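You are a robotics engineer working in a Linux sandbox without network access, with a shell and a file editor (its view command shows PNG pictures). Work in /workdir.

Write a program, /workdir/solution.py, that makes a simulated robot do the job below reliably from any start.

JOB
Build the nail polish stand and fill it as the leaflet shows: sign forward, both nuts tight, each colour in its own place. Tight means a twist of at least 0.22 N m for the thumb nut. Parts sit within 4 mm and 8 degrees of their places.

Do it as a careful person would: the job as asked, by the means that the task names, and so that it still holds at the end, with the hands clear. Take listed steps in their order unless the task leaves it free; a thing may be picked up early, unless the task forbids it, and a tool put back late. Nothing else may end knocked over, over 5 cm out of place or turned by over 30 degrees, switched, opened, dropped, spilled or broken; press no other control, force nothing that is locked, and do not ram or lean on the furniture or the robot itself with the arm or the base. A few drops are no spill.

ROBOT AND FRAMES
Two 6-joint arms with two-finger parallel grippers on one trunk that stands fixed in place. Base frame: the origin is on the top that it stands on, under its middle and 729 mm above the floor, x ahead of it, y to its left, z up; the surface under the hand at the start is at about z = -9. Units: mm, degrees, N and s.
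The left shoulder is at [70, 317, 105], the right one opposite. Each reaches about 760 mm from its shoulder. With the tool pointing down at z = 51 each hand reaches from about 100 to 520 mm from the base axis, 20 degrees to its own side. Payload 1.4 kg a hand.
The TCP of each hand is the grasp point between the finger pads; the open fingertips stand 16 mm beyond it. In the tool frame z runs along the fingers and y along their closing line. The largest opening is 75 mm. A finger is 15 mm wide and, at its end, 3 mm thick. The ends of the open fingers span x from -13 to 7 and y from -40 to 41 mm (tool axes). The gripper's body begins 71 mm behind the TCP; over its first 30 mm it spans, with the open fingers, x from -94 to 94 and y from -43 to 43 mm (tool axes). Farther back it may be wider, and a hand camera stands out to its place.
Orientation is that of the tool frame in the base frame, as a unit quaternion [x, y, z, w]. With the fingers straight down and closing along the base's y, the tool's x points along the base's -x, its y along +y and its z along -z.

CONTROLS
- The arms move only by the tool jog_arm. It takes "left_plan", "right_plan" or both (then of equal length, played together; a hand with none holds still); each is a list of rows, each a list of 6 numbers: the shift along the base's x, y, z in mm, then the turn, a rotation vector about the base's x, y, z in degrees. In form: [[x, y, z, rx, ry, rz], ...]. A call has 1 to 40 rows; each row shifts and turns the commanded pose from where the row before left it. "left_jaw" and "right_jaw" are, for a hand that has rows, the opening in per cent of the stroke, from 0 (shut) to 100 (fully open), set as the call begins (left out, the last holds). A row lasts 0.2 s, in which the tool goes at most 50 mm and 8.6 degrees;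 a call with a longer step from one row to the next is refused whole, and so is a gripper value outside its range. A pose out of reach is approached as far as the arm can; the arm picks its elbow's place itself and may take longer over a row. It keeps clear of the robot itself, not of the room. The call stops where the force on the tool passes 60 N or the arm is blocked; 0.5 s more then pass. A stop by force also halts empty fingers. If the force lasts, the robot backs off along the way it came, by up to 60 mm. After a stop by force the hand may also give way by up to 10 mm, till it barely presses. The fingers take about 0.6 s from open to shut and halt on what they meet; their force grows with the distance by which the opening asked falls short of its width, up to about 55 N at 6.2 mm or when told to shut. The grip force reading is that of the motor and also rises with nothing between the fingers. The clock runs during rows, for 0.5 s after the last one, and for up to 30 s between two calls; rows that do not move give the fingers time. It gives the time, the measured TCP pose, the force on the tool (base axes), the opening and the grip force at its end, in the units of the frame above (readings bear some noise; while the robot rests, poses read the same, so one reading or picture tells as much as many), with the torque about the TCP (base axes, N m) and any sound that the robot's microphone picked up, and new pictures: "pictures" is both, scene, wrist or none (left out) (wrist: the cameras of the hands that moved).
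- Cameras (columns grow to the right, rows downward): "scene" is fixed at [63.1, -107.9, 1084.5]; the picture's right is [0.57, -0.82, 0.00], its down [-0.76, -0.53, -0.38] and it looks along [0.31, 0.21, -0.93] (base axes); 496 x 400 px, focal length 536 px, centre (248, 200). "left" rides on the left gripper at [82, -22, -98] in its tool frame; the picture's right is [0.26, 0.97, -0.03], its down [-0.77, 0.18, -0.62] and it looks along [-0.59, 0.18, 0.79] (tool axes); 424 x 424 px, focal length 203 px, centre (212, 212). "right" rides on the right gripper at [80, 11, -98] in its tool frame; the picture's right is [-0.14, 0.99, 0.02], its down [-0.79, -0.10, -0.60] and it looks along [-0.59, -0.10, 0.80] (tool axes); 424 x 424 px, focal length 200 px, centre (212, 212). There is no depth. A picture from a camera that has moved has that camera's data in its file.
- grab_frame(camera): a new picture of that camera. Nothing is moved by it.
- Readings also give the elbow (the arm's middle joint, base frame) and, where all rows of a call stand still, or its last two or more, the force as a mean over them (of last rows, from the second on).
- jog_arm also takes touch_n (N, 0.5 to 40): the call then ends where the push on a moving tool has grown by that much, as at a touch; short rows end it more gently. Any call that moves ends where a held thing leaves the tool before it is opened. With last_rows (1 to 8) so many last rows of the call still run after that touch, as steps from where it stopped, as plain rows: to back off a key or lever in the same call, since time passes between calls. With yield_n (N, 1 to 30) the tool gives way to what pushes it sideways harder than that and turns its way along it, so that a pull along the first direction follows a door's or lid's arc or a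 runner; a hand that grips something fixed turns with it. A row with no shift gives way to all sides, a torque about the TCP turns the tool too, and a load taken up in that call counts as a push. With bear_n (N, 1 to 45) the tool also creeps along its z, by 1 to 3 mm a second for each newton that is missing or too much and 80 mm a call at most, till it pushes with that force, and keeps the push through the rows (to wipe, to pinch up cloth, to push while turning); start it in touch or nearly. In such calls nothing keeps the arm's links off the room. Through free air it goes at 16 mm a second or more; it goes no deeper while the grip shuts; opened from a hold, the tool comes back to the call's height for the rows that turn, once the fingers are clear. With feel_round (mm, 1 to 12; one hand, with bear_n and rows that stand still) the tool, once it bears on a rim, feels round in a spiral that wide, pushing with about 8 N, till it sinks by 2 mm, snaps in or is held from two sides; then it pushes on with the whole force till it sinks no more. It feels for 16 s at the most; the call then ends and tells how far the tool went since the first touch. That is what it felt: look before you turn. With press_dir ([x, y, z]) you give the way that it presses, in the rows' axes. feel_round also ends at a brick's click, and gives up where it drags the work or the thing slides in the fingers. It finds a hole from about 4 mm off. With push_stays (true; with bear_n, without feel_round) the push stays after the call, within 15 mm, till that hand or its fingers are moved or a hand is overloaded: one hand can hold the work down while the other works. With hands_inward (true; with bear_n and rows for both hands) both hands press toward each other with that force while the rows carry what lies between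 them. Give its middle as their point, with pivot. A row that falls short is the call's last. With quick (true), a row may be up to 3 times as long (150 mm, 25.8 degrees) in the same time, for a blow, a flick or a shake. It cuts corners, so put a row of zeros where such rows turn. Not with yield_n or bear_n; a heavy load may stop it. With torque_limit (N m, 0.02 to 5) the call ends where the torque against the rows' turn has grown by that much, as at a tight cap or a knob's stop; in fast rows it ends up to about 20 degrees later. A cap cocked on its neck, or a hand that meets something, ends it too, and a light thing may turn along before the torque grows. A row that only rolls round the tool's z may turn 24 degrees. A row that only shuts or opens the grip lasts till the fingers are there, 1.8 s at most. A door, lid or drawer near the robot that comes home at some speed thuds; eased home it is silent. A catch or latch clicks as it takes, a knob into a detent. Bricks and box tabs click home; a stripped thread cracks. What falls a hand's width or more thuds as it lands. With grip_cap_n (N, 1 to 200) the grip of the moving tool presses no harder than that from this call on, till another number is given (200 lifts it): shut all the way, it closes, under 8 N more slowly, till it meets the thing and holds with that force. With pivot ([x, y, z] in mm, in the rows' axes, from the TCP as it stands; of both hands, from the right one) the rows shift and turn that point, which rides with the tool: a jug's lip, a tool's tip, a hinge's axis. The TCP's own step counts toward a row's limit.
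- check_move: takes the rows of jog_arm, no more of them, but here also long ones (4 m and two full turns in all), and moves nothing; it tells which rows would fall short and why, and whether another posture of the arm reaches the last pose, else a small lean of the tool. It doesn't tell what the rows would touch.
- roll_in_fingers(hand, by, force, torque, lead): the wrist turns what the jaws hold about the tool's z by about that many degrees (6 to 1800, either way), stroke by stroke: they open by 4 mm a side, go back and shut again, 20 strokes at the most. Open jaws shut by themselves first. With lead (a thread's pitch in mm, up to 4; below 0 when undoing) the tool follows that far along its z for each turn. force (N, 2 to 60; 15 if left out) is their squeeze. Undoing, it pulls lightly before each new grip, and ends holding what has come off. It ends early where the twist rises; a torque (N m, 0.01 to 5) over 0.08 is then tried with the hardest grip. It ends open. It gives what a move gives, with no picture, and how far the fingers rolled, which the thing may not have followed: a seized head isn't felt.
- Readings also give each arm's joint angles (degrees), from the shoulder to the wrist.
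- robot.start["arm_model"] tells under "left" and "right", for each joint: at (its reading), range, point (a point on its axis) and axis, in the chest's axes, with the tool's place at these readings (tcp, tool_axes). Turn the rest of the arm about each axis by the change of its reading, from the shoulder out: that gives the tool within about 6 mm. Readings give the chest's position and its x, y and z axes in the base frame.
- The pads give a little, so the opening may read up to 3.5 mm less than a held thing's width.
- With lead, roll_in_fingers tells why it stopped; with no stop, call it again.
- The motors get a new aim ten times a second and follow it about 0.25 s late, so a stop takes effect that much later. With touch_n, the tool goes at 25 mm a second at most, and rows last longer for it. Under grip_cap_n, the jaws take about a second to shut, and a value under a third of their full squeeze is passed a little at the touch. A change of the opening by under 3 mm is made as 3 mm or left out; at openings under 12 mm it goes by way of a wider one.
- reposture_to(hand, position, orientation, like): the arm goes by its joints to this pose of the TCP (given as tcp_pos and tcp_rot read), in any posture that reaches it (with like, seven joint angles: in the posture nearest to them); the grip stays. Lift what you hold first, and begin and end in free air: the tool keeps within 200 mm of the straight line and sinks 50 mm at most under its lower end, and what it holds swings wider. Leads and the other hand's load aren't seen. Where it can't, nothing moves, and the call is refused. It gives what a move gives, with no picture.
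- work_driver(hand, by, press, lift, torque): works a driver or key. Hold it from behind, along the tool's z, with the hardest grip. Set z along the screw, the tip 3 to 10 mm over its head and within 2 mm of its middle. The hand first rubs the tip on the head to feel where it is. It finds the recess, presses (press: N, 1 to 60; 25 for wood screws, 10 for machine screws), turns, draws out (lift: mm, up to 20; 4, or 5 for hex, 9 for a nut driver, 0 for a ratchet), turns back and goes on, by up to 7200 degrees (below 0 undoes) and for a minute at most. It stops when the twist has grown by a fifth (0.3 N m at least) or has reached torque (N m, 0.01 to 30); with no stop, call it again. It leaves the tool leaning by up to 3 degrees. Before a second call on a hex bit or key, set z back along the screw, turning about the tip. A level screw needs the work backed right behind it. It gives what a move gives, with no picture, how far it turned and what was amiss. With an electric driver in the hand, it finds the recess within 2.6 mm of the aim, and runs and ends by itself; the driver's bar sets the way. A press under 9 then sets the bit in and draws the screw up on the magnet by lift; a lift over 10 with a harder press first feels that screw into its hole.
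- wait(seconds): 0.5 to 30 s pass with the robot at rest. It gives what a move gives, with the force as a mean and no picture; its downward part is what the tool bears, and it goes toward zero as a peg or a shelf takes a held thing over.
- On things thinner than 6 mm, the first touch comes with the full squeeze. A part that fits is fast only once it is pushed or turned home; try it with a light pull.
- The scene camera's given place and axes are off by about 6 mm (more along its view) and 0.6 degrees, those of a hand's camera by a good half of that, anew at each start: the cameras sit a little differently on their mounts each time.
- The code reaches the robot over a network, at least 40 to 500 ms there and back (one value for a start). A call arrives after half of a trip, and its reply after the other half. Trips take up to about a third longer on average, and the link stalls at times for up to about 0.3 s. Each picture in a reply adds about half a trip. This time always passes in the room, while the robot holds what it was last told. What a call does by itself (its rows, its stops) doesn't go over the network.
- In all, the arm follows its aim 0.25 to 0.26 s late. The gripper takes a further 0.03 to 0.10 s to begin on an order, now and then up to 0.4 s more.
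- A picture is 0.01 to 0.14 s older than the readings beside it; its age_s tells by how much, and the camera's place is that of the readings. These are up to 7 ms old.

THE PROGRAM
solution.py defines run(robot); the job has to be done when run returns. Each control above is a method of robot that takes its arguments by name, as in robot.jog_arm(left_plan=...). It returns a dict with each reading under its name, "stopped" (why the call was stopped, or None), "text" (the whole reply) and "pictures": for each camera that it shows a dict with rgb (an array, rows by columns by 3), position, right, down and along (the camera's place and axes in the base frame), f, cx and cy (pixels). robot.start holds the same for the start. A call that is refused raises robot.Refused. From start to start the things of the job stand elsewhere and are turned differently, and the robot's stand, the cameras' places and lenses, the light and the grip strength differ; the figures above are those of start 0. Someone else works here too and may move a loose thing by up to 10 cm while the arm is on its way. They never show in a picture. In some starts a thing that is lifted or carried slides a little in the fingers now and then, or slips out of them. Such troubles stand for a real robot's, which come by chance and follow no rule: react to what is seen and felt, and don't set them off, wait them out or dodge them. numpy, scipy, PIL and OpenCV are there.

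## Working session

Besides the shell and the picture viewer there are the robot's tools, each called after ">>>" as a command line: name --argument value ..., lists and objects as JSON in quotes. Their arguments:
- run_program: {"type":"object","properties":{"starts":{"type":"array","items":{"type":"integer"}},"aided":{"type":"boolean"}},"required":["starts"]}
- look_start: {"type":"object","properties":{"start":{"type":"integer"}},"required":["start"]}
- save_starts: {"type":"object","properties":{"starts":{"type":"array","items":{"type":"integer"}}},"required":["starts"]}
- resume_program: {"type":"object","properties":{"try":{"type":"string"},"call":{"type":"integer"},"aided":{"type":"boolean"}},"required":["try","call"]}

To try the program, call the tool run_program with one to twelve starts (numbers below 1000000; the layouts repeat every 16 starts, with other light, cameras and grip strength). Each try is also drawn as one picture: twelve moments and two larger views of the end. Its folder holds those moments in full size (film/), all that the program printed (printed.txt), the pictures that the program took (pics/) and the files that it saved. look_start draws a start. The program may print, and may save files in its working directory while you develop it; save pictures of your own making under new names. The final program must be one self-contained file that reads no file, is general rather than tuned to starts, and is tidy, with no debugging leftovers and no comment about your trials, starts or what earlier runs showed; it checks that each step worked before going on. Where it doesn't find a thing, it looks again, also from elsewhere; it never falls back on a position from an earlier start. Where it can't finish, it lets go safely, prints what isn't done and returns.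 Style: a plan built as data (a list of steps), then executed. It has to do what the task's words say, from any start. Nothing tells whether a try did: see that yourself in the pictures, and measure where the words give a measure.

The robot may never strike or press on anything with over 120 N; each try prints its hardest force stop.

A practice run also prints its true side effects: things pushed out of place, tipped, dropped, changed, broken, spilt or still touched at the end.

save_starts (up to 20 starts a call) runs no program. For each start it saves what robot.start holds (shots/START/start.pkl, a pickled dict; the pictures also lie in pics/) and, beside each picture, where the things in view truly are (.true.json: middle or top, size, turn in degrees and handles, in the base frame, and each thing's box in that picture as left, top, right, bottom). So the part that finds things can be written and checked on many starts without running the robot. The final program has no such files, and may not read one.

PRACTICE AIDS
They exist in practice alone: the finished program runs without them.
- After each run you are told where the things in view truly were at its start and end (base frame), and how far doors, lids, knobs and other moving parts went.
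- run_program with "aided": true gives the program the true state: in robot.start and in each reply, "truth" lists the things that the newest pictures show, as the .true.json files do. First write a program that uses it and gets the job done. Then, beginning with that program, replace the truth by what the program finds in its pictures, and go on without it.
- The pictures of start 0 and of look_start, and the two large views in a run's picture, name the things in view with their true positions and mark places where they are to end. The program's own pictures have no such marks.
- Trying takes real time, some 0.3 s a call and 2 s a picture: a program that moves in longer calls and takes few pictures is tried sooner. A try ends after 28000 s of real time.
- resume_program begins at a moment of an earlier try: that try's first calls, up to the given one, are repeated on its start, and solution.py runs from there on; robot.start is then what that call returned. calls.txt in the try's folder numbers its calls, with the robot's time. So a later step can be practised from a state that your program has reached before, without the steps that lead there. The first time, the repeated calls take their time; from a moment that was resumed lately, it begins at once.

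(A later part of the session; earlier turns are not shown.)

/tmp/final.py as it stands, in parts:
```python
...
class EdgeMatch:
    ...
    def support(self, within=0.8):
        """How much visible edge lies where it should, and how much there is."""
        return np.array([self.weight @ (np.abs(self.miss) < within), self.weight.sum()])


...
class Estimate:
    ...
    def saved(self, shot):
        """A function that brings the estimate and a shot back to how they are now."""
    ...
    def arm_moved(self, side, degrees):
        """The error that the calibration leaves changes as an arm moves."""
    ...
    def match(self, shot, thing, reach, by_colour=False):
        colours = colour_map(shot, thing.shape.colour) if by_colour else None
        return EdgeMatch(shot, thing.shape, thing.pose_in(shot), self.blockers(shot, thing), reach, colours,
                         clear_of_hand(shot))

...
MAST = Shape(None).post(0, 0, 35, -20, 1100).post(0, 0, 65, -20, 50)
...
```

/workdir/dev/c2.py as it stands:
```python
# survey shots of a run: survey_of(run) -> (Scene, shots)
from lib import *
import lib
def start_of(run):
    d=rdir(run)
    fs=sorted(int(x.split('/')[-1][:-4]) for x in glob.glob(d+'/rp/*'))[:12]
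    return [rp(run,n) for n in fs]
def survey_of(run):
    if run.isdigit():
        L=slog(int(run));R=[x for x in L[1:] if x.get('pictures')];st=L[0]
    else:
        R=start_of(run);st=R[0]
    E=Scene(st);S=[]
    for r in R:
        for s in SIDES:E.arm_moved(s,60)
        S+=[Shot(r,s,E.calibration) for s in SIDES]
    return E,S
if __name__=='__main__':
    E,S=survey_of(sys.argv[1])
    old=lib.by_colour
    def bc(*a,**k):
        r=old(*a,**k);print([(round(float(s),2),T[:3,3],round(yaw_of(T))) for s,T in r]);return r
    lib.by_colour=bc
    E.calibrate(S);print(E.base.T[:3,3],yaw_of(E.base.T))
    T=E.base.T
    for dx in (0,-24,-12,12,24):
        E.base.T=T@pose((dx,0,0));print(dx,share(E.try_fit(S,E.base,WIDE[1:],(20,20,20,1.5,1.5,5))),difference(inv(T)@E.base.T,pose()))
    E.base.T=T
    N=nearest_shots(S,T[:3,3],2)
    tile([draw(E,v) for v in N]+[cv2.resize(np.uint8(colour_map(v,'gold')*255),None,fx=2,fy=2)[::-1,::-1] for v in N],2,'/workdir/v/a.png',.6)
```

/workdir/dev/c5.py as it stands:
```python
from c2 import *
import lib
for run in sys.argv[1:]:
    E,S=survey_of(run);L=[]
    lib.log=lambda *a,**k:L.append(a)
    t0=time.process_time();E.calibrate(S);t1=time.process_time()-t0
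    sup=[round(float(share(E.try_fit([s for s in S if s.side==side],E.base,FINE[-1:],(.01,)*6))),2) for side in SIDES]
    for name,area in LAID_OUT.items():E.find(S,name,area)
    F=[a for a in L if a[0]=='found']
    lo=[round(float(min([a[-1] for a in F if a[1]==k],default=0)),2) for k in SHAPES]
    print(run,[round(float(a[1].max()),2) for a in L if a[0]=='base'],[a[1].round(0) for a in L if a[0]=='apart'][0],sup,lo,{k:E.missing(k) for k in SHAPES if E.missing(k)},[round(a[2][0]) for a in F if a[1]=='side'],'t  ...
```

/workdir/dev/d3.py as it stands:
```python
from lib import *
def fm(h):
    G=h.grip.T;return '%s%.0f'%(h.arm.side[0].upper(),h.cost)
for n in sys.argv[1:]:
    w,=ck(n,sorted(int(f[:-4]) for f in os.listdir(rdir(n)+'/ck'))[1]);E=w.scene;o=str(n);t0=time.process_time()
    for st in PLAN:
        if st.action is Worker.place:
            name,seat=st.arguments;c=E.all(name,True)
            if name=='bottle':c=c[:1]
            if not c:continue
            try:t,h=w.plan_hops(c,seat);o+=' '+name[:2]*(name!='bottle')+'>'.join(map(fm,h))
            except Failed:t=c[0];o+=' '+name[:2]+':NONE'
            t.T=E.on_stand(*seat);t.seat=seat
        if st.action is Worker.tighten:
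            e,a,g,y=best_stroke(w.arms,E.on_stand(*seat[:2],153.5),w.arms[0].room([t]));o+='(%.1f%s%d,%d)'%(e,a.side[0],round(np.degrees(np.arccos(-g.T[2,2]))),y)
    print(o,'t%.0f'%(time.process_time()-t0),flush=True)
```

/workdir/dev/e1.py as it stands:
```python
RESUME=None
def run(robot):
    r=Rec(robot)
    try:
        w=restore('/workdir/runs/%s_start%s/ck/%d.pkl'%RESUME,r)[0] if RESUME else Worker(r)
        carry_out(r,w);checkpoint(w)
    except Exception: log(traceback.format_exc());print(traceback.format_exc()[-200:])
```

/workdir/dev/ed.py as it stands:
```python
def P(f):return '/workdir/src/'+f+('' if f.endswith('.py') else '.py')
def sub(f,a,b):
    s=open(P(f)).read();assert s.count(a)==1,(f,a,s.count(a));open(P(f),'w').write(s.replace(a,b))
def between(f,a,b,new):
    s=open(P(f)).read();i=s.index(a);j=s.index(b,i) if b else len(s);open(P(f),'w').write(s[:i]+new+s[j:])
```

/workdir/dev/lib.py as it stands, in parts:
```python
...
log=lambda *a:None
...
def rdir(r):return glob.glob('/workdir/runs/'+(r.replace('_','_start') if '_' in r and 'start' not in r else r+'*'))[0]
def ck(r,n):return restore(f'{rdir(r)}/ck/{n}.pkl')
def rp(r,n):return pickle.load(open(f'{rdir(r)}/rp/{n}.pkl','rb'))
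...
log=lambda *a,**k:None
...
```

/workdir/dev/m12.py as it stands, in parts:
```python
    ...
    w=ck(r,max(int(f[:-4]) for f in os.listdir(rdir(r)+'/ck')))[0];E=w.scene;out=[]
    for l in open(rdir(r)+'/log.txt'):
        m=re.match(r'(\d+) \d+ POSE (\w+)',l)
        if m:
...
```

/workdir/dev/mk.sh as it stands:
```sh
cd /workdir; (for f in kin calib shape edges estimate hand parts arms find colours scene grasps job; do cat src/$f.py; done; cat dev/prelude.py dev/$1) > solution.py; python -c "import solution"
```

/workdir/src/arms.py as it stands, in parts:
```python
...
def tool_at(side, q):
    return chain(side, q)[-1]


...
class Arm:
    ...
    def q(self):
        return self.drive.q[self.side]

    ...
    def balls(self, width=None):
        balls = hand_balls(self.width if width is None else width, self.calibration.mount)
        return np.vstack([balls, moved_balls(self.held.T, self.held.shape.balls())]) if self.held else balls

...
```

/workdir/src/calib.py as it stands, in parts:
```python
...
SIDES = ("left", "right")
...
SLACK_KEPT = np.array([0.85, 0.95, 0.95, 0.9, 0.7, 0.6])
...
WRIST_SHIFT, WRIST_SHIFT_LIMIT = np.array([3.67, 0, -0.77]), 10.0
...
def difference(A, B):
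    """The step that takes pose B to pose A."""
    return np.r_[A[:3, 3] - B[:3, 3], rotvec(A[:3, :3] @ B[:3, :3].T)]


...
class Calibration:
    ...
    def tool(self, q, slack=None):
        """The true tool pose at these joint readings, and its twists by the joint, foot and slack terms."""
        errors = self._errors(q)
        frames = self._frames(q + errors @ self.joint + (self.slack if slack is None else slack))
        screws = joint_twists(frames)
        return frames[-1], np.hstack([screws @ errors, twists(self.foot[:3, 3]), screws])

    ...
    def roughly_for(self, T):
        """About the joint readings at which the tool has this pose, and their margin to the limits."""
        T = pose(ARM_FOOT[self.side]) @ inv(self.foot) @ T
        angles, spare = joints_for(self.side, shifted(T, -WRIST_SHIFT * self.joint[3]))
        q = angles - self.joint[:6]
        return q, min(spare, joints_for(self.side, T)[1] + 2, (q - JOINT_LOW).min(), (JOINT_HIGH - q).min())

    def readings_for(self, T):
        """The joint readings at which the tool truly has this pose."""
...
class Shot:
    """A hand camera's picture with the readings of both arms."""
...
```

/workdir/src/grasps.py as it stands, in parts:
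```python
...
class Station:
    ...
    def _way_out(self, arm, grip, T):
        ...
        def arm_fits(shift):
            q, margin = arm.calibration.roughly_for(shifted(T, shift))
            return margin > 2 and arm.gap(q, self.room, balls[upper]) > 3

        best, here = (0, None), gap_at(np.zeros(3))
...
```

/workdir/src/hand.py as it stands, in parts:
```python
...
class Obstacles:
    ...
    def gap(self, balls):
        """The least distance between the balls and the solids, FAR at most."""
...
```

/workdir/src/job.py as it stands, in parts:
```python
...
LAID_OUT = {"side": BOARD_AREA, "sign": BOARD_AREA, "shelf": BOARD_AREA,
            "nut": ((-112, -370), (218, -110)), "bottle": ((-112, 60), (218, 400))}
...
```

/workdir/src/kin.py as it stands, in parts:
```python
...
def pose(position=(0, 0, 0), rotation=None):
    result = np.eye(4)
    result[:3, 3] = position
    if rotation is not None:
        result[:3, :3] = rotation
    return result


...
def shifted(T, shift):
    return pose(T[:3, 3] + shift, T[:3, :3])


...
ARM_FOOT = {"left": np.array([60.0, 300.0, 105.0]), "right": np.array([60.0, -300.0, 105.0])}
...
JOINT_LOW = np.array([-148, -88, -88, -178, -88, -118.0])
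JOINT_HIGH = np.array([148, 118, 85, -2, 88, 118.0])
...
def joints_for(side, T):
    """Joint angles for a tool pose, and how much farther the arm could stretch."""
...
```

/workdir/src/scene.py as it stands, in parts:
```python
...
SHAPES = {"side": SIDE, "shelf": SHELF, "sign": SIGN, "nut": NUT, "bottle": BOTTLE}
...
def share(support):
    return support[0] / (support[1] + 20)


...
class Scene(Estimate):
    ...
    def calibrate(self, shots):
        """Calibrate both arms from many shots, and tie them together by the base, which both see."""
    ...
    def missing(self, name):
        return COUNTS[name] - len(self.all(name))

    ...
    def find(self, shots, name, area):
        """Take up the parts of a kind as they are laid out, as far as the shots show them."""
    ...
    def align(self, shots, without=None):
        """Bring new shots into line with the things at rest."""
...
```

```bash
cd /workdir/dev; cat > m22.py <<'E'
from c2 import *
import lib,re
if sys.argv[1]=='old':WRIST_SHIFT[:]=0
for run in sys.argv[2:]:
    E,S=survey_of(run);L=[]
    lib.log=lambda *a,**k:L.append(a)
    E.calibrate(S)
    for name,area in LAID_OUT.items():E.find(S,name,area)
    print(sys.argv[1],run,'apart',[a[1].round(0) for a in L if a[0]=='apart'][0],{k:E.missing(k) for k in SHAPES if E.missing(k)})
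    out={s:[] for s in SIDES}
    for l in open(rdir(run)+'/log.txt'):
        m=re.match(r'(\d+) \d+ POSE (\w+)',l)
        if m:
            E.arm_moved(m[2],60);s=Shot(rp(run,m[1]),m[2],E.calibration);C0=s.camera.copy();back=E.saved(s);E.align([s]);g=sum(E.support.values())
            out[m[2]].append((share(g),np.linalg.norm(difference(s.camera,C0)[:3]),s.q[m[2]][2]));back()
    for s in SIDES:
        c=E.calibration[s];o=np.array(out[s]);print('  ',s,c.joint[:6].round(1),(c.foot[:3,3]-ARM_FOOT[s]).round(0),'share',o[:,0].mean().round(3),np.sort(o[:,0])[:5],'moved',o[:,1].mean().round(2),np.sort(o[:,1])[-4:],flush=True)
E
python m22.py old 037_206 037_179 037_191 037_183 > /tmp/a1 2>&1 & python m22.py new 037_206 037_179 037_191 037_183 > /tmp/a2 2>&1; wait; cat /tmp/a1 /tmp/a2
```

```text
old 037_206 apart [ 0.  0.  0. -0.  0. -0.] {}
   left [ 0.2  0.1  0.2 -2.8  1.4  1.2] [ 6.  2. -2.] share 0.9 [0.81 0.84 0.84 0.85 0.85] moved 1.2 [2.16 2.18 2.39 2.57]
   right [ 0.4 -0.3  0.  -6.7  1.2 -0.3] [-6. -2.  2.] share 0.834 [0.3  0.36 0.37 0.53 0.76] moved 3.35 [ 9.38 10.21 11.79 16.02]
old 037_179 apart [-0. -0. -0. -0. -0.  0.] {}
   left [ 0.6  0.2 -0.2  0.1 -1.  -1.1] [11.  1. -3.] share 0.868 [0.79 0.8  0.81 0.81 0.82] moved 0.83 [1.35 1.62 1.9  1.99]
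   right [ 0.6  0.3  0.3 -5.5 -0.7 -3.3] [-9. -1.  2.] share 0.865 [0.52 0.69 0.78 0.83 0.83] moved 2.63 [ 5.76  5.97  7.24 10.44]
old 037_191 apart [ 0. -1. -1.  0. -0.  0.] {}
   left [-0.5 -0.4  0.4 -1.7  0.4  2.7] [-9.  1.  0.] share 0.873 [0.8  0.8  0.81 0.82 0.83] moved 0.75 [1.6  1.7  1.83 2.36]
   right [-0.3 -0.2  0.5  3.7  0.1  0.3] [ 9. -2. -1.] share 0.903 [0.86 0.86 0.86 0.86 0.86] moved 1.72 [2.79 5.8  6.51 8.08]
old 037_183 apart [ 1.  1. -0. -0.  0. -0.] {}
   left [ 0.8  0.1  0.2  3.3 -1.5 -0.1] [ 7.  1. -3.] share 0.865 [0.73 0.8  0.8  0.81 0.81] moved 1.24 [3.28 3.34 4.27 4.49]
   right [ 0.1  0.3  0.6 -1.4  0.9  1. ] [-7. -1.  3.] share 0.884 [0.82 0.83 0.84 0.85 0.85] moved 1.9 [3.11 3.13 3.35 3.54]
new 037_206 apart [ 0.  0.  0. -0.  0. -0.] {}
   left [-0.1  0.2  0.1 -2.8  1.3  1.2] [ 0.  2. -2.] share 0.898 [0.81 0.84 0.84 0.85 0.85] moved 1.21 [2.22 2.42 2.5  2.52]
   right [ 0.2  0.1  0.  -6.5  1.1 -0.3] [ 0. -2.  0.] share 0.888 [0.81 0.82 0.85 0.85 0.85] moved 2.53 [6.89 8.29 9.53 9.66]
new 037_179 apart [-0. -0. -1. -0. -0.  0.] {}
   left [ 0.3  0.2 -0.2  0.1 -1.  -1.1] [ 3.  1. -1.] share 0.867 [0.79 0.8  0.81 0.81 0.81] moved 0.82 [1.38 1.59 1.93 2.03]
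   right [ 0.3  0.4  0.3 -5.3 -0.7 -3.3] [ 1. -1. -1.] share 0.878 [0.76 0.81 0.81 0.85 0.85] moved 1.84 [3.83 3.89 4.06 4.42]
new 037_191 apart [ 0. -1. -0.  0. -0.  0.] {}
   left [-0.2 -0.4  0.4 -1.6  0.4  2.7] [-1.  1. -2.] share 0.873 [0.78 0.8  0.82 0.82 0.82] moved 0.79 [1.56 1.68 1.81 2.31]
   right [ 0.1 -0.1  0.6  3.7  0.1  0.3] [ 2. -2.  1.] share 0.904 [0.85 0.86 0.86 0.86 0.87] moved 1.63 [2.71 6.26 6.73 6.9 ]
new 037_183 apart [ 1.  1. -0. -0.  0. -0.] {}
   left [ 0.5  0.1  0.3  3.2 -1.6 -0.1] [ 1.  2. -2.] share 0.866 [0.71 0.8  0.81 0.81 0.82] moved 1.15 [2.99 3.19 4.48 4.59]
   right [-0.2  0.3  0.6 -1.4  0.9  1. ] [-0. -1.  1.] share 0.885 [0.81 0.83 0.84 0.84 0.85] moved 1.98 [3.18 3.32 3.42 3.73]
```

```bash
cd /workdir/dev; cat > m23.py <<'E'
from lib import *
rng=np.random.default_rng(0)
w,=ck('035_206',sorted(int(f[:-4]) for f in os.listdir(rdir('035_206')+'/ck'))[1]);c=w.scene.calibration['right'];c.foot=pose(ARM_FOOT['right'])
for d4 in (-7,-4,0,4,7):
    c.joint=c.joint.copy();c.joint[3]=d4;o=[];t0=time.process_time()
    while len(o)<600:
        q=rng.uniform((-70,-70,-70,-70,-45,-100),(70,70,80,-5,45,100));T=tool_at('right',q)
        if T[2,2]>-.3 or not 0<T[2,3]<260:continue
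        qr,m=c.roughly_for(T)
        if m<2:continue
        q=c.readings_for(T);o.append((np.linalg.norm(difference(c.tool(q,c.slack*SLACK_KEPT)[0],T)),joints_for('right',tool_at('right',q))[1],np.linalg.norm(difference(c.tool(qr)[0],T)[:3]),m,min((q-JOINT_LOW).min(),(JOINT_HIGH-q).min()),*q))
    o=np.array(o);print(d4,'miss',np.sort(o[:,0])[-5:],'spare',np.sort(o[:,1])[:4],'rough',np.sort(o[:,2])[[300,-4,-1]],'lim',np.sort(o[:,4])[:4],'t',time.process_time()-t0);print('    ',o[o[:,0].argmax(),5:],o[o[:,4].argmin(),5:])
E
python m23.py
```

```text
-7 miss [0.04 0.04 0.04 0.05 0.05] spare [3.03 8.39 9.26 9.36] rough [ 6.59 18.71 21.2 ] lim [-0.65 -0.38  0.02  0.28] t 1.9058662849999999
     [ 41.66  18.69  13.3  -20.01 -39.84  14.32] [-42.49 -38.46  78.44  -1.35 -24.05  73.2 ]
-4 miss [0.03 0.03 0.03 0.03 0.03] spare [1.13 1.99 3.7  4.65] rough [ 5.37 11.78 12.61] lim [1.23 1.82 1.99 2.17] t 1.7110700410000002
     [-24.41  26.1   15.27 -23.8   39.59 -47.71] [-53.67 -48.67  77.19  -3.23 -21.02 -48.71]
0 miss [0.04 0.04 0.04 0.04 0.04] spare [2.12 2.57 3.48 3.51] rough [ 5.02 11.35 12.43] lim [2.59 3.   3.12 3.51] t 1.6477596870000002
     [ 25.44 -62.85  60.57  -8.78  -4.2   34.8 ] [ 14.24  19.34  47.86  -4.59 -41.25  89.16]
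4 miss [0.04 0.05 0.09 2.46 8.38] spare [3.64 3.83 5.63 6.55] rough [ 5.93 13.75 17.26] lim [3.11 4.16 5.07 5.71] t 1.7166536419999998
     [-11.9  -61.9   28.87 -20.18 -11.07 -19.41] [-40.8  -35.12  60.39  -5.11  38.04  13.35]
7 miss [0.03 0.03 0.03 0.03 0.04] spare [7.57 8.01 9.14 9.25] rough [ 7.97 23.63 26.82] lim [4.72 5.22 5.23 6.33] t 1.9155247739999997
     [ 71.99  15.74  42.24 -20.71 -29.88  75.15] [-17.75 -15.88  80.28 -12.91  -7.    85.94]
```

```bash
cd /workdir/dev; python - <<'E'
from ed import *
sub('grasps','''            q, margin = arm.calibration.roughly_for(shifted(T, shift))
            return margin > 2 and arm.gap(q, self.room, balls[upper]) > 3
''','''            there = shifted(T, shift)
            return (arm.calibration.roughly_for(there)[1] > 2
                    and arm.gap(arm.calibration.readings_for(there), self.room, balls[upper]) > 3)
''')
s=open('d3.py').read()
s=s.replace("o=str(n);","o=str(n);oldck(E);").replace("def fm(h):","""def oldck(E):
    if int(n[:3])>37:return
    for c in E.calibration.values():c.foot=shifted(c.foot,-WRIST_SHIFT*c.joint[3])
    m=np.mean([c.foot[:3,3]-ARM_FOOT[s] for s,c in E.calibration.items()],0);E.fixtures[2]=(MAST,pose(m))
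def fm(h):""");open('d3.py','w').write(s)
E
python d3.py 035_205 035_206 035_191 035_192 034_179 034_189 034_190 035_193 > /tmp/a1 2>&1 & python d3.py 035_187 035_188 035_195 035_196 035_199 035_200 034_178 034_181 034_182 034_185 034_186 > /tmp/a2 2>&1; wait; cat /tmp/a1 /tmp/a2
```

```text
035_205 siL7>L5 siL7 shL4 shL5 shR4>L5 siR6>L7 nuL4(3.8l30,-300) nuL4(4.9l25,-337) L2 L2 L3 L3 L2 L2 L2 L2 L2 L2 L4 L5>L7 t44
035_206 siL7>L5 siL7 shL4 shL4 shL10 siR9>L7 nuL4(3.8l30,-300) nuL4(5.2l25,-337) L3 L4 L3 L3 L2 L2 L2 L2 L3 L2 L2 L2 t39
035_191 siR3>L3 siR4 shR3 shR4 shR10 siR4 nuL4(7.3l25,-330) nuR4(11.3r35,-270) L2 L3 L2 L2 L2 L2 L2 L2 L1 L2 L2 L2 t31
035_192 siL7>L5 siL5 shL4 shL4 shL6 siR10 nuL3(6.1l25,-300) nuL3(6.7l25,-337) L3 L2 L2 L3 L2 L2 L2 L2 L6>L3 L4 L2 L2 t36
034_179 siL7 siR5 shR3 shR4 shR4 siR5 nuL3(10.6l35,-337) nuL4(7.0r35,-270) L2 L3 L3 L2 L4 L2 L2 L2 L2 L2 L2 R2 t27
034_189 siL7>L5 siL7 shR4 shL4 shR7 siR4>L7 nuL4(2.9l30,-300) nuL4(5.1l25,-345) L2 L3 L3 L3 L2 L2 L2 L2 L2 L2 L5>L7 L3 t43
034_190 siL7>L5 siL7 shL4 shL4 shR5>L4 siR5>L7 nuL4(3.8l30,-300) nuL4(5.3l25,-345) L4 L4 L3 L3 L2 L2 L2 L2 L3 L2 L2 L2 t39
035_193 siR4>L3 siR6 shR3 shR3 shR4 siR3>R4 nuL4(10.8l35,-337) nuR4(8.8r35,-270) L2 L3 L2 L2 L2 L2 L2 L2 L2 L2 L3 L2 t20
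035_187 siR3>L3 siR5 shR4 shR4 shR5 siR3>R4 nuL4(5.6l25,-330) nuR5(5.1r35,-270) L2 L2 L2 L3 L1 L2 L2 L2 L1 L2 L2 L2 t23
035_188 siR4>L3 siR4 shR3 shR4 shR9 siR3>R5 nuL4(8.9l35,-337) nuR4(4.7l30,-352) L2 L2 L2 R3 L2 L2 L2 L2 L2 L2 L2 L2 t32
035_195 siR3>L3 siR5 shR3 shR4 shR4 siR5 nuL3(10.6l35,-337) nuR4(7.2r35,-270) L3 L3 L2 L2 L2 L2 L2 L2 L3 L2 L2 R2 t28
035_196 siR4>L3 siR5 shR3 shR3 shR5 siR4 nuL4(11.4l35,-345) nuR3(11.2r35,-277) L2 L4 L2 L2 L2 L2 L2 L2 L2 L2 L2 L2 t19
035_199 siR4>L3 siR5 shR4 shR4 shR5 siR3>R4 nuL4(7.8l35,-337) nuR4(7.3l25,0) L2 L2 L3 L2 L2 L2 L2 L2 L2 L2 L2 L2 t26
035_200 siR4>L3 siR6 shR3 shR6 shR5 siR3>R4 nuL3(8.1l35,-337) nuL4(7.4l25,-352) L2 L2 L2 L3 L2 L2 L2 L2 L2 L2 L2 L2 t34
034_178 siR5>L3 siR4 shR3 shR5 shR4 siR3>R5 nuL3(6.8l25,-315) nuR4(7.4l25,-352) L3 L2 L2 L2 L2 L2 L2 L2 L2 L2 L2 L2 t26
034_181 siR3>L3 siR4 shR3 shR4 shR4 siR3>R3 nuL5(7.5l35,-345) nuR5(11.3r35,-270) L2 L2 L2 L2 L2 L2 L2 L5 L2 L2 L2 L2 t22
034_182 siL8 siL7 shR3 shR4 shR6 siR3>L4 nuL4(9.3l35,-330) nuR5(7.3l25,-352) L4 L2 L2 L3 L2 L2 L2 L2 L3 L2 L2 L2 t25
034_185 siL7>L3 siL7 shL4 shR5 shL5 siR3>L7 nuL4(6.7l25,-307) nuL4(7.2l25,-345) L2 L6 L2 L2 L2 L2 L2 L2 L2 L2 L2 L8 t29
034_186 siR5>L3 siR4 shR3 shR4 shR7 siR5 nuL3(10.4l35,-337) nuR4(11.2r35,-270) L2 L2 L2 L2 L5 L2 L2 L2 L2 L2 L6 L6>R6 t34
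```

```bash
cd /workdir/dev; (python c5.py 035_205 035_206 035_192 034_189 034_190 > /tmp/a1 2>&1 & python c5.py 035_195 035_199 034_184 033_175 033_163 > /tmp/a2 2>&1; wait); cat /tmp/a1 /tmp/a2; cd ..; sh dev/mk.sh e1.py; python dev/final.py /tmp/final_try.py; rm -rf runs/037*/pics runs/036*/pics; find . -type f | wc -l
```

```text
Traceback (most recent call last):
  File "/workdir/dev/c5.py", line 10, in <module>
    lo=[round(float(min([a[-1] for a in F if a[1]==k],default=0)),2) for k in SHAPES]
                    ~~~^^^^^^^^^^^^^^^^^^^^^^^^^^^^^^^^^^^^^^^^^
ValueError: The truth value of an array with more than one element is ambiguous. Use a.any() or a.all()
Traceback (most recent call last):
  File "/workdir/dev/c5.py", line 10, in <module>
    lo=[round(float(min([a[-1] for a in F if a[1]==k],default=0)),2) for k in SHAPES]
                    ~~~^^^^^^^^^^^^^^^^^^^^^^^^^^^^^^^^^^^^^^^^^
ValueError: The truth value of an array with more than one element is ambiguous. Use a.any() or a.all()
undefined set() lines 2704 longest 136
1637
```

```bash
cd /workdir/dev; sed -i 's/^    lo=.*/    lo=[(c.joint[3].round(1).item(),(c.foot[:3,3]-ARM_FOOT[s]).round().tolist()) for s,c in E.calibration.items()]/' c5.py; (python c5.py 035_205 035_206 035_192 034_189 034_190 > /tmp/a1 2>&1 & python c5.py 035_195 035_199 034_184 033_175 033_163 > /tmp/a2 2>&1; wait); cat /tmp/a1 /tmp/a2
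```

```text
035_205 [0.94, 0.9] [ 0.  1. -2.  0. -0.  0.] [0.96, 0.9] [(-3.4, [-4.0, -2.0, -0.0]), (2.5, [4.0, 1.0, -1.0])] {'bottle': 2} [137, 198] t 7
035_206 [0.95, 0.93] [ 0. -0. -1.  0. -0.  0.] [0.97, 0.94] [(-3.0, [-0.0, 1.0, -1.0]), (-6.6, [-0.0, -2.0, -0.0])] {} [137, 199] t 6
035_192 [0.96, 0.95] [-0.  0.  2.  0. -0. -0.] [0.97, 0.95] [(0.0, [3.0, 3.0, -2.0]), (0.0, [-1.0, -3.0, -3.0])] {} [174, 135] t 6
034_189 [0.94, 0.95] [ 6. -5. -2.  0. -0. -0.] [0.98, 0.96] [(-3.2, [-3.0, -3.0, -1.0]), (2.7, [5.0, -1.0, -1.0])] {'bottle': 1} [137, 199] t 6
034_190 [0.95, 0.94] [ 1. -1.  0.  0.  0. -0.] [0.97, 0.94] [(-3.1, [1.0, 2.0, 0.0]), (-6.8, [1.0, -2.0, 1.0])] {} [137, 199] t 7
035_195 [0.91, 0.97] [ 1.  1. -1. -0. -0. -0.] [0.92, 0.98] [(0.0, [3.0, 1.0, -2.0]), (-5.3, [-1.0, -1.0, -1.0])] {'bottle': 1} [120, 180] t 7
035_199 [0.95, 0.95] [ 0. -0. -1. -0. -0. -0.] [0.96, 0.96] [(3.4, [2.0, 1.0, -2.0]), (-1.4, [1.0, -1.0, -1.0])] {} [137, 183] t 6
034_184 [0.92, 0.95] [-1. -2.  1. -0. -0. -0.] [0.92, 0.97] [(1.3, [1.0, 2.0, -1.0]), (-1.3, [-0.0, -2.0, -0.0])] {} [137, 199] t 6
033_175 [0.93, 0.86] [ 0.  1.  1. -0.  0. -0.] [0.94, 0.85] [(-1.4, [-2.0, 2.0, -2.0]), (3.6, [2.0, -1.0, -0.0])] {} [118, 199] t 6
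033_163 [0.95, 0.97] [ 0. -1. -1. -0. -0.  0.] [0.95, 0.98] [(0.2, [2.0, 1.0, -1.0]), (-5.0, [-1.0, -1.0, -1.0])] {} [120, 180] t 7
```

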